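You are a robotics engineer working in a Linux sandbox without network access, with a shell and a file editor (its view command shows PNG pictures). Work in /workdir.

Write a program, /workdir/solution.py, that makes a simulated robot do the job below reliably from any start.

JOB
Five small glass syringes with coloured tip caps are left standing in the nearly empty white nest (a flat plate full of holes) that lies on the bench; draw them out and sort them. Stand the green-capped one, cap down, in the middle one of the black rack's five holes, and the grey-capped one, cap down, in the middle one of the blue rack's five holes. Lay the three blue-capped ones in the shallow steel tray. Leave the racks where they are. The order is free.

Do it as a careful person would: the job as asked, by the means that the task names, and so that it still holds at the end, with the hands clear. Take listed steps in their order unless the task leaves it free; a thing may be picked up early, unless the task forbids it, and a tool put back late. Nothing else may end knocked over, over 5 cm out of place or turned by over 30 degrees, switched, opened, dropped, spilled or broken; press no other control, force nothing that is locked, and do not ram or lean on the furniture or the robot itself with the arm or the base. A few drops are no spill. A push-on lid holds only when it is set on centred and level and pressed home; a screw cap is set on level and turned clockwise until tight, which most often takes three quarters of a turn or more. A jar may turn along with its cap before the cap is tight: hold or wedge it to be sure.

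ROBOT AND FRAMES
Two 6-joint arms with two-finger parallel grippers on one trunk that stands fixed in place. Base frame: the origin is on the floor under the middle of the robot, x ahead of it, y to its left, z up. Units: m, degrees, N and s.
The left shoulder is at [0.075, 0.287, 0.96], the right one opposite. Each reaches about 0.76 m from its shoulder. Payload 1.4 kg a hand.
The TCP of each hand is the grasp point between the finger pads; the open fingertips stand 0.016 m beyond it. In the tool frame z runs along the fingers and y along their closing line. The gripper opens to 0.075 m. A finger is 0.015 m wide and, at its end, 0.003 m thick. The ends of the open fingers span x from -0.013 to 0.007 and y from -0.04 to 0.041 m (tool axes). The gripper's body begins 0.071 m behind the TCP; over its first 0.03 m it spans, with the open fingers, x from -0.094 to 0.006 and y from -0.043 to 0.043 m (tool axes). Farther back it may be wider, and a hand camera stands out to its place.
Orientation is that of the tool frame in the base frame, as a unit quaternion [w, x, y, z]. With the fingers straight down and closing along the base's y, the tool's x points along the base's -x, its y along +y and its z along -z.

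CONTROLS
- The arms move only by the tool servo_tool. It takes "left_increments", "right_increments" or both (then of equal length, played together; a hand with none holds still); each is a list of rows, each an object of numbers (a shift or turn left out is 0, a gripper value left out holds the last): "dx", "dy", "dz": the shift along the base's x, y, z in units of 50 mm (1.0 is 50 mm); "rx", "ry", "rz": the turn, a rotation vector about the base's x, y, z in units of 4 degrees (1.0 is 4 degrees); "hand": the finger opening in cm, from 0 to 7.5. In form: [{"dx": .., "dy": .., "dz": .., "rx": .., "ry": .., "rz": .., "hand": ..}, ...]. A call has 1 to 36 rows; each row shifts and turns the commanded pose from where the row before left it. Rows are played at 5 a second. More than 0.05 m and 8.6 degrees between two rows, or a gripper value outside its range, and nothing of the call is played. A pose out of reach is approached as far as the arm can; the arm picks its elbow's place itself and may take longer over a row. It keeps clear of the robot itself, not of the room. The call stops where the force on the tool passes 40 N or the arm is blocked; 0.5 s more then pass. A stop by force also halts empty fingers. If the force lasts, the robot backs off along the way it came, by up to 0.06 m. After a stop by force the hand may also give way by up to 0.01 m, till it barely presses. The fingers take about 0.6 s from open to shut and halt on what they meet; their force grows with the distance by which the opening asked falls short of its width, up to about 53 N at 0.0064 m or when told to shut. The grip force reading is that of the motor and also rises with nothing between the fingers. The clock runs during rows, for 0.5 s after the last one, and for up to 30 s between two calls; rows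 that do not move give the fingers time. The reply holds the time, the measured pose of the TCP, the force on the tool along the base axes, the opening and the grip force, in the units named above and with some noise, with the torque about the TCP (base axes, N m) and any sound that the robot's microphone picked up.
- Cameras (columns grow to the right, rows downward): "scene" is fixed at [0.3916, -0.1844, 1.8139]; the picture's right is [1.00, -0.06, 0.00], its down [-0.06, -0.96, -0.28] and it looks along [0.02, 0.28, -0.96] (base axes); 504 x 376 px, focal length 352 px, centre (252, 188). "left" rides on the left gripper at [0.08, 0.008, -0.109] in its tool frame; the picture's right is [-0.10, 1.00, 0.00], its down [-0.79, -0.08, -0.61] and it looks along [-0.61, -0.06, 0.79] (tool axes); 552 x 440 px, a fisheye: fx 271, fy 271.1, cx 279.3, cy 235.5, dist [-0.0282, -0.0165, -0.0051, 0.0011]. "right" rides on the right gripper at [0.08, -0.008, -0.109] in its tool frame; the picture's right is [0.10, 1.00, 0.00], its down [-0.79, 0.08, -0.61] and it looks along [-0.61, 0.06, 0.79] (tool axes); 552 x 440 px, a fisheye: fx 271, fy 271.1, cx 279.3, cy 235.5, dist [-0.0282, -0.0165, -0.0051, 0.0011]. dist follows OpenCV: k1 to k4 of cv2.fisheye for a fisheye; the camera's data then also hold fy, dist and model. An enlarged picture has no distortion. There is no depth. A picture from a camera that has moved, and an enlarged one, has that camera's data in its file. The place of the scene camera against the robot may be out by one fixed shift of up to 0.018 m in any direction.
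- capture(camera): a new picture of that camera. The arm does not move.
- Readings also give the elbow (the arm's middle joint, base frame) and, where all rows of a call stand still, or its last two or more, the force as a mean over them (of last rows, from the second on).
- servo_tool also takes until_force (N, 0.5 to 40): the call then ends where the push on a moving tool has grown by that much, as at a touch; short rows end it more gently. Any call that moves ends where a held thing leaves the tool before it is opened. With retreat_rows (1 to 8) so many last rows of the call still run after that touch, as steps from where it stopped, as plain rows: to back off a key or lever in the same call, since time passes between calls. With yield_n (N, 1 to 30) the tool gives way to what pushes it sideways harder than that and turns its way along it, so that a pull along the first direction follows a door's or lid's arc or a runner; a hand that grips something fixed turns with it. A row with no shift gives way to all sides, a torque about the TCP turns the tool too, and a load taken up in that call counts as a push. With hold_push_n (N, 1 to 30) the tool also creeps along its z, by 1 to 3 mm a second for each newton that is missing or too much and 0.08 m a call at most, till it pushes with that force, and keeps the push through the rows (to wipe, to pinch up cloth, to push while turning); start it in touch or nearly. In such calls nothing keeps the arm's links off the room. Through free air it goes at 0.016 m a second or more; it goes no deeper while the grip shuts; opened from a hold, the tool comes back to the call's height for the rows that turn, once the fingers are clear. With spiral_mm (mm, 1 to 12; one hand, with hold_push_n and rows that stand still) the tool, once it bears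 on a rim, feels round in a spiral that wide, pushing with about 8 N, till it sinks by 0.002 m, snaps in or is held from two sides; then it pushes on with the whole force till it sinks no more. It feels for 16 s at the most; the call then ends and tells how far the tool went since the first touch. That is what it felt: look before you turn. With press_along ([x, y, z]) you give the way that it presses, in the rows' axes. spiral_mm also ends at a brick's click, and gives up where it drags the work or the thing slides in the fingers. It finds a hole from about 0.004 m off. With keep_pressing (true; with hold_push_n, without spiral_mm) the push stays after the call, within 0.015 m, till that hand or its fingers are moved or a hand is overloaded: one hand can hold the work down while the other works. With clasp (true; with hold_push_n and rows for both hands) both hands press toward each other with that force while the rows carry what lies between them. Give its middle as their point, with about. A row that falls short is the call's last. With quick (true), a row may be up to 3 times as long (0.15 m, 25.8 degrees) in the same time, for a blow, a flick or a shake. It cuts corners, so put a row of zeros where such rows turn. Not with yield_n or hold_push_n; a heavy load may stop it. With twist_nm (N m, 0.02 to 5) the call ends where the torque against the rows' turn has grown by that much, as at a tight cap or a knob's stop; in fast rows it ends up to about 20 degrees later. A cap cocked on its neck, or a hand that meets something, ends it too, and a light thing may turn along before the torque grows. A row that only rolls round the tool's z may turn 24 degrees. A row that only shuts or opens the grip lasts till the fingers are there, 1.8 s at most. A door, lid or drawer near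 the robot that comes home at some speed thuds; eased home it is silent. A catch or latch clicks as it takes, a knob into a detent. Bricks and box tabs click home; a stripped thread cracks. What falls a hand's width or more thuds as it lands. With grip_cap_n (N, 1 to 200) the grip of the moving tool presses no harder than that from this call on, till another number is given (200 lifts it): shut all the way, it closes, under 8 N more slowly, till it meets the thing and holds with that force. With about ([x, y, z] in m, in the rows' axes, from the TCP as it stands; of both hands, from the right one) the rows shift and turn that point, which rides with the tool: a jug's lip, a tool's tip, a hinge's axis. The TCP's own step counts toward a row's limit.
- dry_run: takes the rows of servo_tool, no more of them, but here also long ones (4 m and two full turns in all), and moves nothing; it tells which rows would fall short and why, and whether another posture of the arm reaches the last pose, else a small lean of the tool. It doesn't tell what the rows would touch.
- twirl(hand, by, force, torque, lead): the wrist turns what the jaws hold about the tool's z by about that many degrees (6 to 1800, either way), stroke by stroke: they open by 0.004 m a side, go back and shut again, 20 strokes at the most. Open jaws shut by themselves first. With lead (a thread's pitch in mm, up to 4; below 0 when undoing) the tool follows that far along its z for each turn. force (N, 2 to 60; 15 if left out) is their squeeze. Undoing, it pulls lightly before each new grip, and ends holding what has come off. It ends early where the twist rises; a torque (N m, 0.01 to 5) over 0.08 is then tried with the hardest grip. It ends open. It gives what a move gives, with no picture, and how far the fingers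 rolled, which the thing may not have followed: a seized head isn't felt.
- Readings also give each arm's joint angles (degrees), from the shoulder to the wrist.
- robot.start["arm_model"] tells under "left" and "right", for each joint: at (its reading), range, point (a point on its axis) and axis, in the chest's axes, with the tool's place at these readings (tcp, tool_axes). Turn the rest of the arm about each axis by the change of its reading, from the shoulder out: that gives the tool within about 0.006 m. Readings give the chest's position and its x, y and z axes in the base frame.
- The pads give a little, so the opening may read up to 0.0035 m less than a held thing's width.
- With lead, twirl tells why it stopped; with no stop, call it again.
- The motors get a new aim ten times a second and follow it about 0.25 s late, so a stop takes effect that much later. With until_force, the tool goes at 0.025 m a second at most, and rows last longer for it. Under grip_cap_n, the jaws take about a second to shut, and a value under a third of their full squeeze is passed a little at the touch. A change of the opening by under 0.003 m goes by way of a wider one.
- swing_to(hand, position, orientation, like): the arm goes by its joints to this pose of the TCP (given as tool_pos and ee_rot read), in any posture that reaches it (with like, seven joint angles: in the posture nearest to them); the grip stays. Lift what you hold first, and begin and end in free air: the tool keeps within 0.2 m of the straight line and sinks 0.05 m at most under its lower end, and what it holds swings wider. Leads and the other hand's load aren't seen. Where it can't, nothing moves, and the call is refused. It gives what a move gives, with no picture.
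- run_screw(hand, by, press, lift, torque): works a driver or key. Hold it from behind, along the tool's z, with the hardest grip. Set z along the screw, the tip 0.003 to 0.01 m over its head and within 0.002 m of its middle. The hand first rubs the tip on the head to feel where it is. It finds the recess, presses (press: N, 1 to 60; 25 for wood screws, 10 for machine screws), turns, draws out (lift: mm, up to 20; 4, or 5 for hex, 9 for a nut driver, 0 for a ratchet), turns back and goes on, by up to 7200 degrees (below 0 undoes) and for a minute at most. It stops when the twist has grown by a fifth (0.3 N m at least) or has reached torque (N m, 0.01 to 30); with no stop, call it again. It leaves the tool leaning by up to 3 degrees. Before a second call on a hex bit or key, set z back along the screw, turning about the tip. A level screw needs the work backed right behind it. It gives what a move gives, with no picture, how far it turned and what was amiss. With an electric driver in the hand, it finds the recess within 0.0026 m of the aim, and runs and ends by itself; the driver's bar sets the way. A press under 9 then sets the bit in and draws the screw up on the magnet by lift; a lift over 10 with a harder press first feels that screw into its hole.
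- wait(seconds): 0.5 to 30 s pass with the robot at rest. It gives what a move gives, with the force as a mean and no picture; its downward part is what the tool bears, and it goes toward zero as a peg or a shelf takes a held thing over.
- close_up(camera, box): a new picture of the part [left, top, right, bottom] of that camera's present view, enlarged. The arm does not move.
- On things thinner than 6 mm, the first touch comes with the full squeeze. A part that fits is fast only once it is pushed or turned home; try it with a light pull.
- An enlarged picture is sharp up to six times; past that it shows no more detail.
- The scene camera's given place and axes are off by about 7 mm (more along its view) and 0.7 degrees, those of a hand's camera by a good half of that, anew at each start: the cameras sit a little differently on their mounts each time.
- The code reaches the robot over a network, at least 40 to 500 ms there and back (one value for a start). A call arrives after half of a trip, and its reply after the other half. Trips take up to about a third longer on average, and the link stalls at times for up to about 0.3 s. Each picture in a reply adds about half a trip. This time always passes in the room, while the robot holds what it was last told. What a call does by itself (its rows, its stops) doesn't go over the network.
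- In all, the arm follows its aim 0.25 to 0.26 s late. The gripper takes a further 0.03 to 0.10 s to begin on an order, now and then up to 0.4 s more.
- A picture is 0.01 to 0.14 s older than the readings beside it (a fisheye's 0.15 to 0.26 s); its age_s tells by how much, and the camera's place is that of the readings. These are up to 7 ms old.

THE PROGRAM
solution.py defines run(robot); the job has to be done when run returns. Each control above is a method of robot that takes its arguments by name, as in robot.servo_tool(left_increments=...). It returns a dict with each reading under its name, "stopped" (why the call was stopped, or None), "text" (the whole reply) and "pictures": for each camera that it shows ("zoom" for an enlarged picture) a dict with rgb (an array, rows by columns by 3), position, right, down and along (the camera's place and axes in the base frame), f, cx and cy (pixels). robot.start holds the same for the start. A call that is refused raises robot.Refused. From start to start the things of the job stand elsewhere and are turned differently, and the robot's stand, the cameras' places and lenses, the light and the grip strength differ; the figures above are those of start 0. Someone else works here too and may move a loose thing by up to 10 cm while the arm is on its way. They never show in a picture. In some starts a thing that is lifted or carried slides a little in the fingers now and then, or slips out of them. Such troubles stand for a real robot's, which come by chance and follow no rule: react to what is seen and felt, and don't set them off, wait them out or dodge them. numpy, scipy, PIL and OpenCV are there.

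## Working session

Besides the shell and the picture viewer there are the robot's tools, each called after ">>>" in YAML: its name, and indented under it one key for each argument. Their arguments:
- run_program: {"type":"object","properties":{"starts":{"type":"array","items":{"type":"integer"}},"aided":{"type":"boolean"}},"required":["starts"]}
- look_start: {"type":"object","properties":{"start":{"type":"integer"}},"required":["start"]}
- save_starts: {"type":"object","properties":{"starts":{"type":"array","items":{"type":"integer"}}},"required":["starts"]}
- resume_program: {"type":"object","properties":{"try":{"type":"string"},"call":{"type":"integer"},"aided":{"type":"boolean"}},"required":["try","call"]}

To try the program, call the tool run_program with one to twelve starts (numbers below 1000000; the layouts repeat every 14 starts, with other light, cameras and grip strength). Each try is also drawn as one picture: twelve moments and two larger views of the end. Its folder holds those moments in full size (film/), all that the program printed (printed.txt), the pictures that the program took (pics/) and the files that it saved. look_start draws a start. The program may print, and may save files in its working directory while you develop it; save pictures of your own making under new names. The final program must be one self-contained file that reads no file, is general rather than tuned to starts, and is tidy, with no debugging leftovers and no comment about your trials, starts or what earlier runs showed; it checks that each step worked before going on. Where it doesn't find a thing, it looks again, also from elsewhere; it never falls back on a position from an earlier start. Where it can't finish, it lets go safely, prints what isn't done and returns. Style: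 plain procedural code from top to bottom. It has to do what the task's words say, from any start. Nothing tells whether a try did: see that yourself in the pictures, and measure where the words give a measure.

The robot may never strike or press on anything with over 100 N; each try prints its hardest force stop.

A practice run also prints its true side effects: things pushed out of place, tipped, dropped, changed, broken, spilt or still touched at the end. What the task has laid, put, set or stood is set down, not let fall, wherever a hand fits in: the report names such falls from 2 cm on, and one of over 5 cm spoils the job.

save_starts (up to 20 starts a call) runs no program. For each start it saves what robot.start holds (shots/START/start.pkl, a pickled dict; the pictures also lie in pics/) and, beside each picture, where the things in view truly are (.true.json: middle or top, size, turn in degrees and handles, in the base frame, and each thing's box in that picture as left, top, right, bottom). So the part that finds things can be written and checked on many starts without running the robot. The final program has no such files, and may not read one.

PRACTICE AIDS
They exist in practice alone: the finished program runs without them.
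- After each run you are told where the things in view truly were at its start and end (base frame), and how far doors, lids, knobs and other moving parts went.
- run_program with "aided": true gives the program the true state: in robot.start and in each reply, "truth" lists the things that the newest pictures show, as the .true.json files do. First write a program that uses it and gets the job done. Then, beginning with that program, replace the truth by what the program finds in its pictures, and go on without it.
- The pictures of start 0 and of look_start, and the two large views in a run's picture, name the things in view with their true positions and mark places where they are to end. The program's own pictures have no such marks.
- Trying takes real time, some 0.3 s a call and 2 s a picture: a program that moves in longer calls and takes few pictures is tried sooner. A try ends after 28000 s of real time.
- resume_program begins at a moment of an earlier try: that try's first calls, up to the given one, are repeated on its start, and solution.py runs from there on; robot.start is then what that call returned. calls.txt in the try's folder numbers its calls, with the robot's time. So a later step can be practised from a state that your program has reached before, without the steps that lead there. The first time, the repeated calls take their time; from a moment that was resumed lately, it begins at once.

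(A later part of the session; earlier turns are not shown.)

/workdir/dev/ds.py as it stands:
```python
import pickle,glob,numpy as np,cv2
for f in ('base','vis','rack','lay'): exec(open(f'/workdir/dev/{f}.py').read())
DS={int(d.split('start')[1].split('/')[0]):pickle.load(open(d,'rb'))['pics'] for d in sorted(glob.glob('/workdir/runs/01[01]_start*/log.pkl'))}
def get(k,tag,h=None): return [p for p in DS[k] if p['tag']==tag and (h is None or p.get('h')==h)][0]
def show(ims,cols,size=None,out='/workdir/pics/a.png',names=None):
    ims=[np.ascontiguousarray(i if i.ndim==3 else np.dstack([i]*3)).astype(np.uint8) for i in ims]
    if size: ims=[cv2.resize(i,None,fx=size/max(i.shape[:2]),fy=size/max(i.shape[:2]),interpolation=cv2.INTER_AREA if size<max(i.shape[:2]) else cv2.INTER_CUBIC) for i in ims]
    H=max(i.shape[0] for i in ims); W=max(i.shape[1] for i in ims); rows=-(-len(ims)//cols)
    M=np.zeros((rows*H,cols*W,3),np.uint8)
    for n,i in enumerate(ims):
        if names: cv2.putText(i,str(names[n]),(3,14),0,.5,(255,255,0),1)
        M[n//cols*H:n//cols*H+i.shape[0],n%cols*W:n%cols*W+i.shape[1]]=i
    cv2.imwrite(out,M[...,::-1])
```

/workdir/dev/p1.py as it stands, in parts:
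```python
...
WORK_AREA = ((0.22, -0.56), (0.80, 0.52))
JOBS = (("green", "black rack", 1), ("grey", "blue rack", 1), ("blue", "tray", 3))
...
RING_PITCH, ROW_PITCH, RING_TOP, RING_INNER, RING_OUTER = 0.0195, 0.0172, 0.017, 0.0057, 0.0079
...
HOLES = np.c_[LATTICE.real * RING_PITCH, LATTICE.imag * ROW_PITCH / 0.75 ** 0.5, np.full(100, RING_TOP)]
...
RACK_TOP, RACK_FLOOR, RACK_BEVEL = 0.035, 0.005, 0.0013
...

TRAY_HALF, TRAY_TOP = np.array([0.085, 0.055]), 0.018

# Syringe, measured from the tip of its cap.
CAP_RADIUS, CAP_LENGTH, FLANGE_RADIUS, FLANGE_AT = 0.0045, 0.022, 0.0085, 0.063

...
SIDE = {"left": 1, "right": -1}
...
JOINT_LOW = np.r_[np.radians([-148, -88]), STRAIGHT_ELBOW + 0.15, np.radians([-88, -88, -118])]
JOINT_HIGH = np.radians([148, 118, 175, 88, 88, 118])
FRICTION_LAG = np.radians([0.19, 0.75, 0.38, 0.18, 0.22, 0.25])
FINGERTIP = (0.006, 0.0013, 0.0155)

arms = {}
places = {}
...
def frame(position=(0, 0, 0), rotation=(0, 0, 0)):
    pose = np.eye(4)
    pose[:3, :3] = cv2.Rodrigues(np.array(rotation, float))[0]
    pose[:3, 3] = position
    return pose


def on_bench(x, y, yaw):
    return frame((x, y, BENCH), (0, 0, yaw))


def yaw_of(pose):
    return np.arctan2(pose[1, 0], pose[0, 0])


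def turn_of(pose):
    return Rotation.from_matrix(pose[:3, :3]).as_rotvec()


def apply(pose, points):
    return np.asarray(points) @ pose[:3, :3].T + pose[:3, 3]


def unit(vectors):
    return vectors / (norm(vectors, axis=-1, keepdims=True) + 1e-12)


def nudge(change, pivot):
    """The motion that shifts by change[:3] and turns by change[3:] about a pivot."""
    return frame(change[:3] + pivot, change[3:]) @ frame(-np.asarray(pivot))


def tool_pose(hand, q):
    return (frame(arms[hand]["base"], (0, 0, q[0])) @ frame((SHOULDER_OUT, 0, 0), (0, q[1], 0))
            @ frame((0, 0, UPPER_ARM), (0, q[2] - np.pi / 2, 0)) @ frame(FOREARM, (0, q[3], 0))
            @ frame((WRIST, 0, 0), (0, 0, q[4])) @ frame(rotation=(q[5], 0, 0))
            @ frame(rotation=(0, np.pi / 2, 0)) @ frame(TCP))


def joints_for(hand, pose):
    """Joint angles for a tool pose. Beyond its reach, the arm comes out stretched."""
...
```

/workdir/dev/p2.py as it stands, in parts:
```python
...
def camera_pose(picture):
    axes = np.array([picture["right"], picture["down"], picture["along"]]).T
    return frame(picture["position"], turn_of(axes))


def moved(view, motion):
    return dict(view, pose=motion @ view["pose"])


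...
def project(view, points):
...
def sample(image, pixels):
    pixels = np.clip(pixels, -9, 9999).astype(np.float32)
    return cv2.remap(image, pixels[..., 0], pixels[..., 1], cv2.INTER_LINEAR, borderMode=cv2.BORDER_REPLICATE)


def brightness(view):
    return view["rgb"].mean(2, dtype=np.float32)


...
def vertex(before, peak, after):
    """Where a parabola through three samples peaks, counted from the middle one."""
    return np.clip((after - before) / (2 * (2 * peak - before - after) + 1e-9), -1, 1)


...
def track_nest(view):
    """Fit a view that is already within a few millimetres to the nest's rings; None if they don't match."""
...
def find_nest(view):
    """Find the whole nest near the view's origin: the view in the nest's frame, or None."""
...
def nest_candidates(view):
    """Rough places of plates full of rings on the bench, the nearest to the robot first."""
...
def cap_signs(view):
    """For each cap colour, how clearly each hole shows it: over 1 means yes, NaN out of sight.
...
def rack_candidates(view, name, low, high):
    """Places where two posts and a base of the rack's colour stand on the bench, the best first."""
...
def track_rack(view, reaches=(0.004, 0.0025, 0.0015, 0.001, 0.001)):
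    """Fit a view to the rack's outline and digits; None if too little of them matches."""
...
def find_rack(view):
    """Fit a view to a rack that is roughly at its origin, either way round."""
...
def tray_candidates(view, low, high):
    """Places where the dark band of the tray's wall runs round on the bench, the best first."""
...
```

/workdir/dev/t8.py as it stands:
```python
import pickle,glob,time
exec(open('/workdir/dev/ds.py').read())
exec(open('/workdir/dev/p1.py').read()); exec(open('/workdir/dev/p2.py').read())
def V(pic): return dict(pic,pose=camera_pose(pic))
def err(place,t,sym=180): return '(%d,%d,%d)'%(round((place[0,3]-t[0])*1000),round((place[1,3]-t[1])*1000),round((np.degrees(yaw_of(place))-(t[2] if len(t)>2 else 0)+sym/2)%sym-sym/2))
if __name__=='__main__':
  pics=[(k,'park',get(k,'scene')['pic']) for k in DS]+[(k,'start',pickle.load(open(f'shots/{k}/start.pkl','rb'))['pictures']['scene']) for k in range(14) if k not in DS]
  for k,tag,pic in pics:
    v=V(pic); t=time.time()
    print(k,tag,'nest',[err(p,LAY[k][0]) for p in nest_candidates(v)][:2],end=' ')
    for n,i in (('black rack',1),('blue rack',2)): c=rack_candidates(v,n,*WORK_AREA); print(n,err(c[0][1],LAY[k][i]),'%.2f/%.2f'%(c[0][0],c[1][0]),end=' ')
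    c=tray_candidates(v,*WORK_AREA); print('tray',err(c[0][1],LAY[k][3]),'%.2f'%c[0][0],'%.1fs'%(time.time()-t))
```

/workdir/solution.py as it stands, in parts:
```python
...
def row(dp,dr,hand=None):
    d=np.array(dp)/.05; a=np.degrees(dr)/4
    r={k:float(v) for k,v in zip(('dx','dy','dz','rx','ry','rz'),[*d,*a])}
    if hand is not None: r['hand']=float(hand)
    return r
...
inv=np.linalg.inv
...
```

View /workdir/pics/a.png

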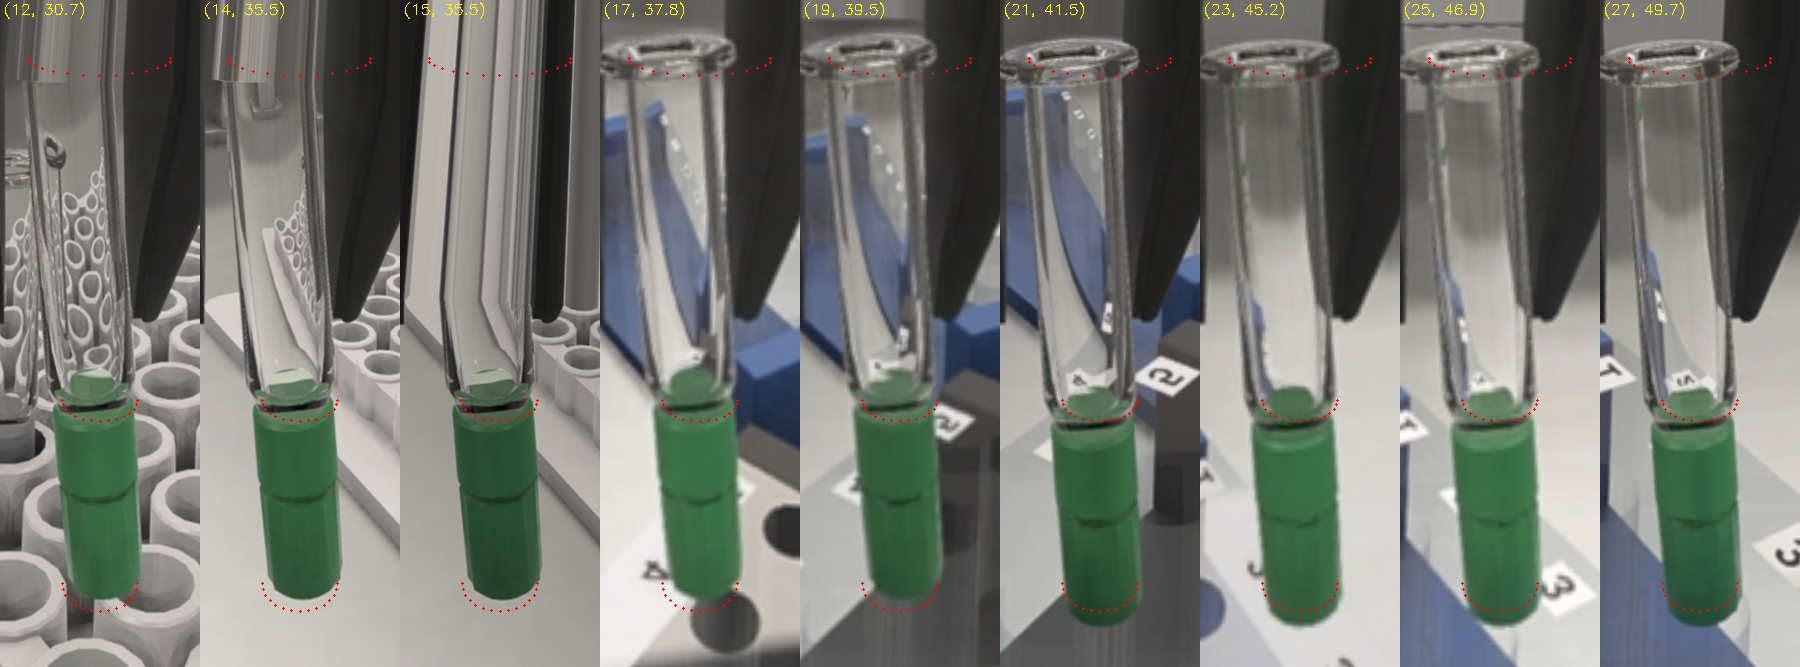

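```bash
cd /workdir; cat > dev/p3.py <<'E'
# ---------------------------------------------------------------- the hand and what it holds

def find_fingertips(view, opening):
    """Where the two dark fingertips should be in the tool's frame, and their pixels."""
    image = cv2.GaussianBlur(brightness(view), (0, 0), 0.7)
    tips = np.array([(FINGERTIP[0], side * (opening / 2 + FINGERTIP[1]), FINGERTIP[2]) for side in (-1, 1)])
    mm, found = view["f"] * 0.001 / norm(tips[0] - view["pose"][:3, 3]), []
    pixels = np.dstack(np.indices(image.shape)[::-1])
    for tip in tips:
        apex, body = project(view, [tip, tip + (0, 0.002 * np.sign(tip[1]), -0.022)])
        near_apex, near_body = norm(pixels - apex, axis=2) < 13 * mm, norm(pixels - body, axis=2) < 7 * mm
        dark = image < 0.7 * np.percentile(image[near_body], 15) + 0.3 * np.percentile(image[near_apex], 70)
        brush = cv2.getStructuringElement(cv2.MORPH_ELLIPSE, (int(1.6 * mm) | 1,) * 2)
        parts = ndimage.label(cv2.morphologyEx(np.uint8(dark), cv2.MORPH_OPEN, brush))[0]
        finger = pixels[(parts == np.bincount(parts[near_body], minlength=2)[1:].argmax() + 1) & near_apex]
        if not len(finger):
            return None
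        lead = finger @ unit(apex - body)
        found.append(finger[lead > lead.max() - mm].mean(0))
    return tips, np.array(found)


def upright_patch(view, middle, up, half_width, half_height, step=0.0002):
    """What the view shows on an upright card through a point, and the card's sideways direction."""
    sideways = unit(np.cross(view["pose"][:3, 3] - middle, up))
    rows, columns = (np.arange(-round(half / step), round(half / step) + 1) * step
                     for half in (half_height, half_width))
    points = middle + rows[:, None, None] * up + columns[:, None] * sideways
    return sample(brightness(view), project(view, points)), sideways


def flange_shift(view, held):
    """How far the flange has moved from where it was gripped, and how well it matched."""
    patch, sideways = upright_patch(view, held["gripped"], held["up"], 0.012, 0.018)
    s = cv2.matchTemplate(patch, held["pattern"], cv2.TM_CCOEFF_NORMED)
    v, u = np.array(np.unravel_index(s[1:-1, 1:-1].argmax(), np.array(s.shape) - 2)) + 1
    shift = (v + vertex(*s[v - 1:v + 2, u]) - s.shape[0] // 2) * held["up"] + (u - s.shape[1] // 2) * sideways
    return shift * 0.0002, s[v, u]


def cap_outlines(eye, flange, tips):
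    """For each trial tip, points on the sides and the end of the cap, and their outward directions."""
    axis = unit(flange - tips)[:, None]
    sideways = unit(np.cross(axis, (eye - tips)[:, None]))
    heights = np.linspace(0.002, CAP_LENGTH - 0.001, 12)[:, None]
    radii = np.where(heights < CAP_GROOVE, CAP_RADIUS, CAP_COLLAR)
    angles = np.linspace(-0.9, 0.9, 9)[:, None]
    rim = np.cos(angles) * np.cross(sideways, axis) + np.sin(angles) * sideways
    outwards = [side * sideways + 0 * heights for side in (-1, 1)] + [rim]
    points = [axis * heights + radii * outward for outward in outwards[:2]] + [CAP_END * rim]
    return tips[:, None] + np.hstack(points), np.hstack(outwards)


def find_tip(view, flange, tip, span):
    """Search round the last known tip for the cap hanging from the flange: its tip, and how clear it is."""
    rgb = cv2.GaussianBlur(np.sqrt(view["rgb"].astype(np.float32)), (0, 0), 0.8)
    eye = view["pose"][:3, 3]
    for reach, count in ((span, int(span / 0.0004) * 2 + 1), (0.0006, 13)):
        sideways = unit(np.cross(flange - tip, eye - tip))
        trials = np.stack(np.meshgrid(*[np.linspace(-reach, reach, count)] * 2), -1).reshape(-1, 2)
        tips = flange + FLANGE_AT * unit(tip + trials @ [sideways, unit(np.cross(sideways, flange - tip))] - flange)
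        points, outwards = cap_outlines(eye, flange, tips)
        within, beyond = (sample(rgb, project(view, points + gap * outwards)) for gap in (-0.0004, 0.0004))
        contrast = norm(beyond - within, axis=2)
        blotches = norm(within - np.median(within, 1, keepdims=True), axis=2)
        scores = (contrast / (contrast + 1.5) - 0.3 * blotches / (blotches + 3)).mean(1)
        tip = tips[scores.argmax()]
    return tip, scores.max()


# ---------------------------------------------------------------- moving and looking

def true_pose(hand):
    return tool_pose(hand, arms[hand]["joints"] + arms[hand]["offsets"])


def read_pose(reply, hand):
    w, x, y, z = reply[hand + "_ee_rot"]
    return frame(reply[hand + "_tool_pos"], Rotation.from_quat([x, y, z, w]).as_rotvec())


def start_arm(robot, hand):
    pose, picture = read_pose(robot.start, hand), robot.start["pictures"][hand]
    mount = inv(pose) @ camera_pose(picture)
    arms[hand] = dict(base=np.array(robot.start["chest position"]) + (0.06, 0.3 * SIDE[hand], 0),
                      command=pose, lens=picture, given_mount=mount, mount=mount, calibrated=False,
                      opening=robot.start[hand + "_width"], sag=np.zeros(6), offsets=np.zeros(6), held=None)
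    arms[hand]["joints"] = joints_for(hand, pose)


def azimuth(hand, point):
    return np.arctan2(*(point - arms[hand]["base"])[1::-1])


def outward(hand, point, swing=0):
    """The level direction from the arm's base to a point."""
    return frame(rotation=(0, 0, azimuth(hand, point) + swing))[:3, 0]


def aim(hand, point, pitch, swing=0, tool_point=(0, 0, 0)):
    """The pose that brings a point of the tool to a place, the fingers leaning outward from straight down."""
    return (frame(point, (0, 0, azimuth(hand, point) + swing)) @ frame(rotation=(0, np.pi - pitch, 0))
            @ frame(-np.asarray(tool_point)))


def shifted(hand, tool_point, point):
    """The present pose, moved with the least turning of the wrist so that a point of the tool comes to a place."""
    now = apply(true_pose(hand), tool_point)
    return frame(point, (0, 0, azimuth(hand, point) - azimuth(hand, now))) @ frame(-now) @ true_pose(hand)


def reachable(hand, pose, spare=0.0):
    q = joints_for(hand, pose)
    return (q[2] > JOINT_LOW[2] + spare and (q - arms[hand]["offsets"] > JOINT_LOW + spare).all()
            and (q - arms[hand]["offsets"] < JOINT_HIGH - spare).all())


def least_pitch(hand, points, degrees, swing=0, tool_point=(0, 0, 0)):
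    """The smallest lean, from so many degrees up, with which the arm reaches all the points with ease."""
    for pitch in np.radians(np.arange(degrees, 68)):
        if all(reachable(hand, aim(hand, point, pitch, swing, tool_point), 0.15) for point in points):
            return pitch
    raise RuntimeError("a place is out of reach")


def play(robot, hand, poses, **options):
    """Command the poses, one a row."""
    arm = arms[hand]
    for first in range(0, len(poses), 36):
        rows = []
        for pose in poses[first:first + 36]:
            shift = (pose[:3, 3] - arm["command"][:3, 3]) / 0.05
            turn = np.degrees(turn_of(pose @ inv(arm["command"]))) / 4
            values = [*shift, *turn, 100 * arm["opening"]]
            rows.append(dict(zip(("dx", "dy", "dz", "rx", "ry", "rz", "hand"), map(float, values))))
            arm["command"] = pose
        reply = robot.servo_tool(**{hand + "_increments": rows}, **options)
        arm["joints"], arm["width"] = joints_for(hand, read_pose(reply, hand)), reply[hand + "_width"]
        if reply["stopped"] or "out of reach" in reply["text"]:
            arm["command"] = read_pose(reply, hand)
            raise RuntimeError(f"the {hand} arm stopped: {reply['stopped'] or 'out of reach'}")


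def move(robot, hand, *goals, straight=True, stride=0.025):
    """Go through the goals, in straight lines or by the joints, leading each joint by its friction's lag."""
    arm, path = arms[hand], [arms[hand]["joints"] + arms[hand]["offsets"]]
    for goal in goals:
        if not reachable(hand, goal, -0.05):
            raise RuntimeError("a place is out of reach")
        first, last, start = path[-1], joints_for(hand, goal), tool_pose(hand, path[-1])
        shift, turn = goal[:3, 3] - start[:3, 3], turn_of(goal @ inv(start))
        steps = int(max(norm(shift) / stride, max(norm(turn), *abs(last - first)) / 0.07)) + 1
        for part in np.arange(1, steps + 1) / steps:
            on_line = nudge(part * np.r_[shift, turn], start[:3, 3]) @ start
            path.append(joints_for(hand, on_line) if straight else first + part * (last - first))
    wanted, way, poses = path[0], np.zeros(6), []
    for q in path[1:]:
        going = abs(q - wanted) > 0.001
        way, wanted = np.where(going, np.sign(q - wanted), way), np.where(going, q, wanted)
        poses.append(tool_pose(hand, wanted - arm["offsets"] + way * FRICTION_LAG + arm["sag"]))
    play(robot, hand, poses + poses[-1:] * 2)
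    arm["sag"] += 0.6 * abs(way) * (wanted - arm["offsets"] - arm["joints"])


def set_opening(robot, hand, opening):
    arms[hand]["opening"] = opening
    play(robot, hand, [arms[hand]["command"]] * 3, grip_cap_n=GRIP_FORCE)


def box_round(view, points):
    """The part of a picture that holds the points."""
    pixels, size = project(view, points), np.array(view["rgb"].shape[1::-1])
    low = np.clip(pixels.min(0) - 4, 0, size - 40)
    return [int(edge) for edge in (*low, *np.clip(pixels.max(0) + 4, low + 39, size - 1))]


def corners(place, half_x, half_y, top):
    return apply(place, [(x, y, z) for x in (-half_x, half_x) for y in (-half_y, half_y) for z in (0, top)])


def look(robot, hand, points=None):
    """A view from a hand, in the base frame: the whole picture, or the part round some points enlarged."""
    arm = arms[hand]
    if points is None:
        picture = robot.capture(camera=hand)["pictures"][hand]
    else:
        box = box_round(dict(arm["lens"], pose=true_pose(hand) @ arm["mount"]), points)
        picture = robot.close_up(camera=hand, box=box)["pictures"]["zoom"]
    arm["joints"] = joints_for(hand, camera_pose(picture) @ inv(arm["given_mount"]))
    return dict(picture, pose=true_pose(hand) @ arm["mount"])


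def adopt(hand, name, view):
    """Make the arm's joint offsets and the thing's place agree with a view fitted to that thing."""
    arm, measured = arms[hand], view["pose"] @ inv(arms[hand]["mount"])
    implied = true_pose(hand) @ inv(measured)
    change = inv(places[name]) @ implied
    unmoved = norm(change[:2, 3]) < 0.035 and abs(yaw_of(change)) < 0.15

    def offsets(x):
        return joints_for(hand, on_bench(*x) @ measured) - arm["joints"]

    def surprise(x):
        gap = inv(places[name]) @ on_bench(*x)
        return np.r_[(offsets(x) - arm["offsets"]) / OFFSET_SPREAD,
                     unmoved * gap[:2, 3] / 0.012, unmoved * yaw_of(gap) / 0.012]

    best = least_squares(surprise, [*implied[:2, 3], yaw_of(implied)], x_scale=0.01).x
    arm["offsets"], places[name] = offsets(best), on_bench(*best)


E
cat > dev/p4.py <<'E'
# ---------------------------------------------------------------- the job

def above(name, height, x=0.0, y=0.0):
    return apply(places[name], (x, y, height))


def park(robot, hand):
    """Fold the arm away to its side, clear of the bench and the scene camera's view."""
    point = arms[hand]["base"] + (0.163, 0.163 * SIDE[hand], 0.04)
    move(robot, hand, aim(hand, point, 0.09), straight=False)


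def view_from(robot, hand, name, back, height, degrees, swing=0.0):
    """Take the hand to a lookout so far before and above a thing."""
    middle = above(name, height)
    point = middle - back * outward(hand, middle, swing)
    move(robot, hand, aim(hand, point, least_pitch(hand, [point], degrees, swing), swing), straight=False)


def spot(robot, names):
    """Find the places of things in the scene camera; racks and nest are confirmed enlarged."""
    picture = robot.capture(camera="scene")["pictures"]["scene"]
    scene = dict(picture, pose=camera_pose(picture))
    for name in names:
        if name == "tray":
            score, place = tray_candidates(scene, *WORK_AREA)[0]
            if score > 0.3:
                places[name] = place
            continue
        half, top, find = (0.15, RING_TOP, find_nest) if name == "nest" else (0.09, RACK_TOP, find_rack)
        guesses = nest_candidates(scene) if name == "nest" else [
            place for _, place in rack_candidates(scene, name, *WORK_AREA)]
        for guess in guesses:
            box = box_round(scene, corners(guess, half, half, top))
            view = dict(robot.close_up(camera="scene", box=box)["pictures"]["zoom"], pose=scene["pose"])
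            fitted = find(moved(view, inv(guess)))
            if fitted is not None:
                place = scene["pose"] @ inv(fitted["pose"])
                places[name] = on_bench(*place[:2, 3], yaw_of(place))
                break


def calibrate(robot, hand):
    """Find out how the camera sits on the hand, from the fingertips seen against the nest."""
    arm = arms[hand]
    arm["opening"] = 0.04
    for back in (0.15, 0.13, 0.17, 0.11):
        view_from(robot, hand, "nest", back, 0.13, 25)
        view = look(robot, hand, corners(true_pose(hand) @ frame((0, 0, -0.02)), 0.02, 0.035, 0.04))
        view["pose"] = arm["given_mount"]
        found = find_fingertips(view, arm["width"])
        if found is None:
            continue
        eye, spread = view["pose"][:3, 3], np.array([0.004] * 3 + [0.007] * 3)

        def errors(x):
            return np.r_[(project(moved(view, nudge(x * spread, eye)), found[0]) - found[1]).ravel(), x]

        fit = least_squares(errors, np.zeros(6))
        if norm(fit.fun) < 5:
            arm.update(mount=nudge(fit.x * spread, eye) @ view["pose"], calibrated=True)
            return
    raise RuntimeError(f"the {hand} fingertips were not seen")


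def watch_nest(robot, hand, points):
    """Look closely at part of the nest and correct the arm by it: the view in the nest's frame."""
    view = track_nest(moved(look(robot, hand, points), inv(places["nest"])))
    if view is None:
        raise RuntimeError("the nest is not where it was")
    adopt(hand, "nest", view)
    return view


def hidden_by(view, hole):
    """Which holes lie behind a syringe that stands in this one."""
    eye = view["pose"][:3, 3]
    sight = (HOLES - eye)[:, :2]
    part = sight @ (HOLES[hole] - eye)[:2] / (sight ** 2).sum(1)
    passing = eye + part[:, None] * (HOLES - eye)
    return ((part < 0.99) & (norm((passing - HOLES[hole])[:, :2], axis=1) < FLANGE_RADIUS + 0.004)
            & (passing[:, 2] < FLANGE_AT + 0.012))


def take_stock(view):
    """The colour of the cap in each hole that holds a syringe."""
    signs, stock, hidden = cap_signs(view), {}, np.zeros(len(HOLES), bool)
    for colour in ("green", "blue"):
        for hole in np.nonzero(signs[colour] > 1)[0]:
            stock[hole] = colour
            hidden |= hidden_by(view, hole)
    grey = np.where(hidden, 0, np.nan_to_num(signs["grey"]))
    for hole in norm(HOLES - view["pose"][:3, 3], axis=1).argsort():
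        if grey[hole] > max(0.8, 0.6 * grey.max()) and not hidden[hole]:
            stock[hole] = "grey"
            hidden |= hidden_by(view, hole)
    return stock


def survey(robot, hand, colour):
    """Find the nest and the syringes in it, from further lookouts if none of the colour shows."""
    arms[hand]["opening"] = 0.075
    for back, height, swing in ((0.07, 0.15, 0), (0.07, 0.15, 0.35), (0.07, 0.15, -0.35), (0.12, 0.2, 0)):
        view_from(robot, hand, "nest", back, height, 35, swing)
        view = find_nest(moved(look(robot, hand), inv(places["nest"])))
        if view is None:
            continue
        adopt(hand, "nest", view)
        stock = take_stock(watch_nest(robot, hand, corners(places["nest"], 0.1, 0.085, RING_TOP)))
        if colour in stock.values():
            return stock
    raise RuntimeError(f"no {colour} cap was seen in the nest")


def clearance(hand, pose, flanges):
    """The least gap between the hand's fingers or camera and syringes standing with their flanges there."""
    balls = [(x, side * (PICK_OPENING / 2 + radius), z, radius) for side in (-1, 1)
             for x, z, radius in ((0.004, 0.014, 0.002), (-0.011, 0.014, 0.002), (0.002, -0.005, 0.004),
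                                  (-0.02, 0.0, 0.004), (0.0, -0.025, 0.007))]
    balls = np.array(balls + [(*arms[hand]["mount"][:3, 3], 0.018)])
    gaps = apply(pose, balls[:, :3])[:, None] - np.reshape(flanges, (-1, 3))
    beside = np.maximum(norm(gaps[..., :2], axis=2) - FLANGE_RADIUS, 0)
    return (np.hypot(beside, np.maximum(gaps[..., 2], 0)) - balls[:, 3:]).min(initial=1)


def plan_pick(hand, stock, colour, target):
    """Choose the hole, and the hand's lean and swing, that keep best clear of the other syringes."""
    flanges = {hole: above("nest", FLANGE_AT, *HOLES[hole, :2]) for hole in stock}
    ends = [above(target, FLANGE_AT + RACK_TOP + 0.015)] if target != "tray" else []
    plans = []
    for hole in (hole for hole in stock if stock[hole] == colour):
        others = [flanges[other] for other in stock if other != hole]
        for swing in (0, 0.25, -0.25):
            points = [flanges[hole], flanges[hole] + (0, 0, 0.04)] + ends
            pitch = least_pitch(hand, points, 40 if target == "tray" else 33, swing, GRIP)
            gap = clearance(hand, aim(hand, flanges[hole], pitch, swing, GRIP), others)
            away = norm(flanges[hole] - arms[hand]["base"])
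            plans.append((min(gap, 0.005) - 0.006 * abs(swing) - 0.01 * away, hole, pitch, swing))
    return max(plans)[1:]


def pick(robot, hand, colour, target):
    """Grip a syringe of the colour by its flange and draw it out of the nest."""
    arm = arms[hand]
    hole, pitch, swing = plan_pick(hand, survey(robot, hand, colour), colour, target)

    def over_hole(rise):
        return above("nest", FLANGE_AT + rise, *HOLES[hole, :2])

    def watch():
        return watch_nest(robot, hand, corners(places["nest"] @ frame(HOLES[hole] * (1, 1, 0)), 0.045, 0.045, 0.07))

    arm["opening"] = PICK_OPENING
    move(robot, hand, aim(hand, over_hole(0.04), pitch, swing, GRIP))
    if not cap_signs(watch())[colour][hole] > 1:
        raise RuntimeError(f"the {colour} cap did not show from close by")
    for rise, leeway in ((0.028, (0.004, 0.0015, 0.004)), (0, (0.0015, 0.0006, 0.0015))):
        for attempt in range(6):
            move(robot, hand, shifted(hand, GRIP, over_hole(rise)) if attempt or not rise
                 else aim(hand, over_hole(rise), pitch, swing, GRIP), stride=0.01)
            watch()
            miss = apply(inv(true_pose(hand)), over_hole(rise)) - GRIP
            if (abs(miss) < leeway).all():
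                break
        if (abs(miss) > 2.5 * np.array(leeway)).any():
            raise RuntimeError("the hand did not settle on the syringe")
    set_opening(robot, hand, 0)
    if not 0.009 < arm["width"] < 0.019:
        raise RuntimeError("the fingers did not close on the syringe")
    view = dict(watch(), pose=arm["mount"])
    flange, up = apply(inv(true_pose(hand)), over_hole(0)) * (1, 0, 1), true_pose(hand)[2, :3]
    arm["held"] = dict(gripped=flange, flange=flange, tip=flange - FLANGE_AT * up, up=up,
                       pattern=upright_patch(view, flange, up, 0.008, 0.004)[0])
    move(robot, hand, shifted(hand, GRIP, apply(true_pose(hand), GRIP) + (0, 0, 0.035)), stride=0.008)
    carry(robot, hand, over_hole(CARRY_HEIGHT), pitch)
    watch_held(hand, look(robot, hand, held_corners(hand)))
    return pitch


def carry(robot, hand, point, pitch):
    """Take the held flange to a point, leaning further than asked only where the reach needs it."""
    flange = arms[hand]["held"]["flange"]
    pitch = least_pitch(hand, [point], np.degrees(pitch), 0, flange)
    move(robot, hand, aim(hand, point, pitch, 0, flange))
    if arms[hand]["width"] < 0.007:
        raise RuntimeError("the syringe slipped out of the fingers")


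def held_corners(hand):
    held = arms[hand]["held"]
    return np.vstack([corners(true_pose(hand) @ frame(held[end] - (0, 0, 0.012)), 0.012, 0.015, 0.024)
                      for end in ("flange", "tip")])


def watch_held(hand, view, span=0.008):
    """Update how the syringe sits in the fingers."""
    held, view = arms[hand]["held"], dict(view, pose=arms[hand]["mount"])
    shift, match = flange_shift(view, held)
    flange = held["gripped"] + shift if match > 0.5 else held["flange"]
    tip, clearness = find_tip(view, flange, held["tip"] + flange - held["flange"], span)
    held["q"] = match, clearness
    held.update(flange=flange, tip=tip if clearness > 0.3 else held["tip"] + flange - held["flange"])


def locate(robot, hand, name, pitch):
    """Carry the syringe to a lookout before its rack or tray, and find that afresh."""
    for back, rise, sideways in ((0.03, 0, 0), (0.08, 0.04, 0), (0.05, 0.02, 0.06), (0.05, 0.02, -0.06)):
        middle = above(name, FLANGE_AT + CARRY_HEIGHT + rise)
        carry(robot, hand, middle - back * outward(hand, middle) + sideways * outward(hand, middle, np.pi / 2), pitch)
        view = look(robot, hand)
        area = middle[:2] - 0.21, middle[:2] + 0.21
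        if name == "tray":
            score, place = tray_candidates(view, *area)[0]
            if score > 0.3:
                places[name] = place
                return view
            continue
        for _, guess in rack_candidates(view, name, *area)[:2]:
            fitted = find_rack(moved(look(robot, hand, corners(guess, 0.085, 0.04, RACK_TOP)), inv(guess)))
            if fitted is not None:
                adopt(hand, name, fitted)
                return view
    raise RuntimeError(f"the {name} was not found")


def watch_rack(robot, hand, name):
    """Look at the rack and the held syringe together: its tip and flange in the rack's frame."""
    view = look(robot, hand, np.vstack([corners(places[name], 0.074, 0.028, RACK_TOP), held_corners(hand)]))
    fitted = track_rack(moved(view, inv(places[name])))
    if fitted is None:
        raise RuntimeError(f"the {name} is not where it was")
    adopt(hand, name, fitted)
    held = arms[hand]["held"]
    watch_held(hand, view, 0.005)
    return apply(inv(places[name]) @ true_pose(hand), [held["tip"], held["flange"]])


def stand_in_rack(robot, hand, name, pitch):
    """Lower the cap into the rack's middle hole, steering by the picture, and let go at the bottom."""
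    arm, held = arms[hand], arms[hand]["held"]
    locate(robot, hand, name, pitch)
    carry(robot, hand, above(name, FLANGE_AT + CARRY_HEIGHT), pitch)
    height = RACK_TOP + 0.015
    move(robot, hand, aim(hand, above(name, height), pitch, 0, held["tip"]))
    for _ in range(24):
        tip, flange = watch_rack(robot, hand, name)
        if tip[2] < RACK_FLOOR + 0.003:
            break
        if tip[2] < RACK_TOP - 0.004:
            height = max(tip[2] - 0.012, RACK_FLOOR + 0.001)
            move(robot, hand, shifted(hand, held["flange"], above(name, height + FLANGE_AT)), stride=0.004)
            continue
        if tip[2] > RACK_TOP + 0.007:
            height = RACK_TOP + 0.004
        elif norm(tip[:2]) < 0.0008:
            height = RACK_TOP - 0.007
        else:
            height = np.clip(tip[2], RACK_TOP + 0.003, RACK_TOP + 0.005)
        move(robot, hand, shifted(hand, held["tip"], above(name, height)), stride=0.004)
    else:
        raise RuntimeError(f"the cap did not go into the {name}")
    set_opening(robot, hand, PICK_OPENING)
    watch_rack(robot, hand, name)
    arm["held"] = None
    move(robot, hand, shifted(hand, GRIP, apply(true_pose(hand), GRIP) + (0, 0, 0.035)), stride=0.01)
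    point = above(name, FLANGE_AT + CARRY_HEIGHT)
    move(robot, hand, aim(hand, point, least_pitch(hand, [point], np.degrees(pitch))))


def lay_in_tray(robot, hand, pitch, slot):
    """Set the cap on the tray's floor and swing the flange down beyond it, so that the syringe lies."""
    arm, held = arms[hand], arms[hand]["held"]
    watch_held(hand, locate(robot, hand, "tray", pitch))
    out = outward(hand, above("tray", 0))
    lengthwise = abs(places["tray"][:3, 0] @ out)
    middle = above("tray", 0, 0.04 * slot, 0) if lengthwise < 0.75 else (
        above("tray", 0) + 0.026 * slot * outward(hand, above("tray", 0), np.pi / 2))
    out = outward(hand, middle)
    foot = middle - 0.036 * out + (0, 0, TRAY_FLOOR + CAP_RADIUS)
    pitch = least_pitch(hand, [foot + 0.07 * out + (0, 0, height) for height in (0.02, 0.07)], 15, 0, held["flange"])
    start = aim(hand, foot, pitch, 0, held["tip"])
    carry(robot, hand, apply(start, held["flange"]) + (0, 0, CARRY_HEIGHT), pitch)
    move(robot, hand, frame((0, 0, 0.012)) @ start)
    first = np.arcsin((apply(start, held["flange"]) - foot) @ out / FLANGE_AT)
    arc = [foot + FLANGE_AT * (np.sin(tilt) * out + (0, 0, np.cos(tilt))) + 0.005 * (tilt - first) * out
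           for tilt in np.linspace(first, np.radians(73), 7)]
    move(robot, hand, *[aim(hand, point, pitch, 0, held["flange"]) for point in arc], stride=0.006)
    look(robot, hand, corners(places["tray"], 0.09, 0.06, 0.03))
    set_opening(robot, hand, PICK_OPENING)
    arm["held"] = None
    point = arc[-1] + (0, 0, 0.11) - 0.03 * out
    move(robot, hand, aim(hand, arc[-1] + (0, 0, 0.04), pitch, 0, held["flange"]),
         aim(hand, point, least_pitch(hand, [point], np.degrees(pitch))))
    look(robot, hand, corners(places["tray"], 0.09, 0.06, 0.03))


def run(robot):
    for hand in SIDE:
        start_arm(robot, hand)
        park(robot, hand)
    spot(robot, ("nest", "black rack", "blue rack", "tray"))
    for colour, target, count in JOBS:
        hand = "left" if places[target][1, 3] > 0 else "right"
        if not arms[hand]["calibrated"]:
            calibrate(robot, hand)
        for number in range(count):
            pitch = pick(robot, hand, colour, target)
            if target == "tray":
                lay_in_tray(robot, hand, pitch, (0, 1, -1)[number])
            else:
                stand_in_rack(robot, hand, target, pitch)
        if colour != "green":
            park(robot, hand)
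E
python - <<'E'
s=open('/workdir/dev/p1.py').read()
s=s.replace("CAP_RADIUS, CAP_LENGTH, FLANGE_RADIUS, FLANGE_AT = 0.0045, 0.022, 0.0085, 0.063","CAP_END, CAP_RADIUS, CAP_COLLAR, CAP_GROOVE, CAP_LENGTH = 0.004, 0.0046, 0.0048, 0.0123, 0.022\nFLANGE_RADIUS, FLANGE_AT = 0.0085, 0.063")
s=s.replace("TRAY_HALF, TRAY_TOP = np.array([0.085, 0.055]), 0.018","TRAY_HALF, TRAY_TOP, TRAY_FLOOR = np.array([0.085, 0.055]), 0.018, 0.0015")
s=s.replace("FINGERTIP = (0.006, 0.0013, 0.0155)\n","""OFFSET_SPREAD = np.radians([0.7, 0.7, 0.7, 2, 2, 2])

# Hand, in the tool's frame: the corner of a fingertip beyond the opening, and where a flange is held.
FINGERTIP, GRIP = (0.006, 0.0013, 0.0155), np.array([-0.004, 0, -0.001])
PICK_OPENING, GRIP_FORCE, CARRY_HEIGHT = 0.026, 15, 0.082
""")
open('/workdir/dev/p1.py','w').write(s)
E
cat > dev/dbg.py <<'E'


# ---- dev logging
import pickle, traceback, time, copy
np.set_printoptions(precision=1, suppress=True, linewidth=170)
LOG=[]; OUT=open('trace.txt','w'); STATE=dict(n=0,t=0,truth=None)
def say(*a): print(STATE['n'],'%.0fs'%STATE['t'],*a,file=OUT,flush=True)
def mm(x): return (np.asarray(x)*1000).round(1)
class Spy:
    def __init__(s,r): s.r=r; s.start=r.start; s.Refused=r.Refused
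    def __getattr__(s,name):
        def f(**kw):
            r=getattr(s.r,name)(**kw); STATE['n']+=1; STATE['t']=r.get('clock',STATE['t']); STATE['reply']=r
            if r.get('truth'): STATE['truth']=r['truth']
            if 'sound' in r['text'].lower() or 'heard' in r['text'].lower(): say('SOUND',[l for l in r['text'].split('\n') if 'sound' in l.lower() or 'heard' in l.lower()])
            return r
        return f
def wrap(name,after):
    f=globals()[name]
    def g(*a,**k):
        r=f(*a,**k); after(r,*a,**k); return r
    globals()[name]=g
def tr(key):
    return [(o['centre'],o['tilt'],o['foot_top_z'][0]) for o in STATE['truth'] or [] if key in o['name'] and 'centre' in o]
def _look(r,robot,hand,points=None):
    LOG.append(dict(n=STATE['n'],hand=hand,view=r,arm=copy.deepcopy({k:v for k,v in arms[hand].items() if k!='lens'}),places=dict(places),truth=STATE['reply'].get('truth')))
def _move(r,robot,hand,*goals,**k):
    say('  move',hand[0],'goal',mm(goals[-1][:3,3]),'err',mm(true_pose(hand)[:3,3]-goals[-1][:3,3]),'dq',np.degrees(arms[hand]['joints']+arms[hand]['offsets']-joints_for(hand,goals[-1])).round(2).tolist(),'w',arms[hand]['width'])
def _adopt(r,hand,name,view): say('  adopt',name,'tcp',mm(true_pose(hand)[:3,3]),'off',np.degrees(arms[hand]['offsets']),'place',mm(places[name][:2,3]),'%.1f'%np.degrees(yaw_of(places[name])),*view.get('q',()))
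def _held(r,hand,view,*a):
    h=arms[hand]['held']; say('  held fl',mm(h['flange']-h['gripped']),'tip',mm(h['tip']-h['gripped']+FLANGE_AT*h['up']),np.round(h['q'],2).tolist(),[t for t in tr('capped') if t[2]>.8015 or t[1]])
wrap('look',_look); wrap('move',_move); wrap('adopt',_adopt); wrap('watch_held',_held)
wrap('watch_rack',lambda r,*a,**k: say('RACK tip',mm(r[0]),'flange',mm(r[1])))
wrap('take_stock',lambda r,v: say('STOCK',{int(k):c for k,c in r.items()},'grey',np.nan_to_num(cap_signs(v)['grey'])[16].round(1)))
wrap('plan_pick',lambda r,*a: say('PLAN',int(r[0]),np.degrees(r[1:])))
wrap('calibrate',lambda r,robot,hand: say('CAL',hand,mm(apply(arms[hand]['given_mount']@inv(arms[hand]['mount']),FINGERTIP))))
wrap('set_opening',lambda r,robot,hand,o: say('GRIP',o,arms[hand]['width'],STATE['reply'][hand+'_finger_force']))
wrap('spot',lambda r,*a: say('SPOT',{k:(mm(p[:2,3]).tolist(),round(np.degrees(yaw_of(p)))) for k,p in places.items()}))
_run=run
def run(robot):
    try: _run(Spy(robot))
    except Exception: say(traceback.format_exc()); print(traceback.format_exc()[-400:])
    pickle.dump(LOG,open('log.pkl','wb'))
E
cat > dev/b.sh <<'E'
#!/bin/bash
cd /workdir; cat dev/p1.py dev/p2.py dev/p3.py dev/p4.py "$@" > solution.py; python -c "import ast;ast.parse(open('solution.py').read())"
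E
chmod +x dev/b.sh; dev/b.sh dev/dbg.py; python - <<'E'
import pickle,numpy as np
for k in range(14):
    s=pickle.load(open(f'/workdir/shots/{k}/start.pkl','rb')); print(s['chest position'],end=' ')
E
```

```text
[0.0001, -0.0001, 0.96] [0.0, 0.0001, 0.9599] [0.0001, 0.0, 0.9601] [0.0003, 0.0001, 0.9599] [0.0, -0.0, 0.96] [-0.0001, -0.0001, 0.9601] [-0.0001, -0.0, 0.96] [-0.0001, -0.0, 0.9599] [0.0, 0.0001, 0.96] [0.0, 0.0001, 0.9601] [0.0001, -0.0, 0.9599] [0.0002, 0.0, 0.9599] [0.0, 0.0, 0.9601] [0.0001, 0.0, 0.9599] 
```

```bash
cd /workdir; cat > dev/t16.py <<'E'
__name__='x'
exec(open('/workdir/dev/t8.py').read()); exec(open('/workdir/dev/p3.py').read()); exec(open('/workdir/dev/p4.py').read())
np.set_printoptions(precision=1)
P=pickle.load(open('runs/008_start0/log.pkl','rb'))['pics']; N=on_bench(.55,.05,0)
f9=track_nest(dict(V(P[9]['pic']),pose=inv(N)@P[9]['Ct']))
fl=np.array([-.025,-.078,.063]); s=unit(np.cross(f9['pose'][:3,3]-fl,(0,0,1))); fl=fl+s*-.0035; up=np.array([0,0,1.])
arms['right']=dict(mount=f9['pose'],held=dict(gripped=fl,flange=fl,tip=fl-FLANGE_AT*up,up=up,pattern=upright_patch(f9,fl,up,.008,.004)[0]))
for i in (11,13,16,17,19,21,23,25,26,27):
    t=time.time(); watch_held('right',V(P[i]['pic'])); h=arms['right']['held']; print(i,(h['flange']-fl)*1000,(h['tip']-[-.025,-.078,0])*1000,np.round(h['q'],2).tolist(),'%.2fs'%(time.time()-t))
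for k in DS:
  for h in ('right','left'):
    st=pickle.load(open(f'shots/{k}/start.pkl','rb')); M=inv(read_pose(st,h))@camera_pose(st['pictures'][h]); p=get(k,'tips',h)
    view=dict(p['pic'],pose=M); found=find_fingertips(view,p['r'][h+'_width']); eye, spread = M[:3, 3], np.array([0.004] * 3 + [0.007] * 3)
    fit=least_squares(lambda x:np.r_[(project(moved(view, nudge(x * spread, eye)), found[0]) - found[1]).ravel(), x],np.zeros(6)); print(k,h,'%.1f'%norm(fit.fun),fit.x,end=' | ')
E
python dev/t16.py
```

```text
11 [0. 0. 0.] [1.  1.2 0.1] [0.8999999761581421, 0.5600000023841858] 0.10s
13 [0. 0. 0.] [1.  1.4 0.2] [0.9100000262260437, 0.5899999737739563] 0.04s
16 [ 0.   0.  -0.1] [1.3 1.3 0. ] [0.800000011920929, 0.5600000023841858] 0.05s
17 [ 0.  0. -0.] [0.9 1.3 0.1] [0.8600000143051147, 0.6600000262260437] 0.03s
19 [ 0.  0. -0.] [0.7 1.4 0.1] [0.7900000214576721, 0.5799999833106995] 0.03s
21 [-0.1  0.2 -0.7] [-2.2 -1.2 -0.5] [0.7699999809265137, 0.6299999952316284] 0.03s
23 [-0.1  0.2 -0.7] [-1.9 -0.9 -0.5] [0.7200000286102295, 0.7599999904632568] 0.04s
25 [-0.1  0.2 -0.7] [-2.  -1.  -0.5] [0.7799999713897705, 0.7300000190734863] 0.03s
26 [ 0.   0.  -0.7] [-2.  -1.2 -0.6] [0.6200000047683716, 0.5799999833106995] 0.04s
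27 [-0.1  0.2 -0.6] [-2.1 -1.1 -0.5] [0.699999988079071, 0.699999988079071] 0.03s
1 right 1.6 [ 0.7 -0.2 -1.3  0.1 -0.  -0.1] | 1 left 0.4 [-0.1 -0.3  0.1 -0.1 -0.   0.2] | 10 right 1.6 [ 1.1  0.4 -0.8 -0.4  0.1  0.4] | 10 left 1.1 [ 0.4 -0.6 -0.7 -0.  -0.   0.4] | 11 right 1.7 [ 0.4 -0.8  1.4  0.   0.3  0.4] | 11 left 1.8 [-1.5 -0.4 -0.8  0.  -0.4  0.2] | 13 right 1.5 [-0.8  0.4  0.6  0.4 -0.1 -0.8] | 13 left 1.3 [ 0.3 -0.6  0.9  0.4  0.2 -0.3] | 4 right 1.2 [-0.6 -0.   0.7  0.3 -0.1 -0.5] | 4 left 3.5 [-1.3 -1.3 -1.1 -0.8 -0.4  2.2] | 7 right 1.0 [-0.2 -0.   0.9  0.2  0.1 -0.3] | 7 left 1.1 [-0.8  0.3 -0.  -0.4 -0.2  0.5] | 8 right 1.4 [ 0.6  0.2 -0.9  0.3  0.  -0.6] | 8 left 1.9 [ 0.4 -0.6 -1.5 -0.2 -0.1  0.7] | 
```

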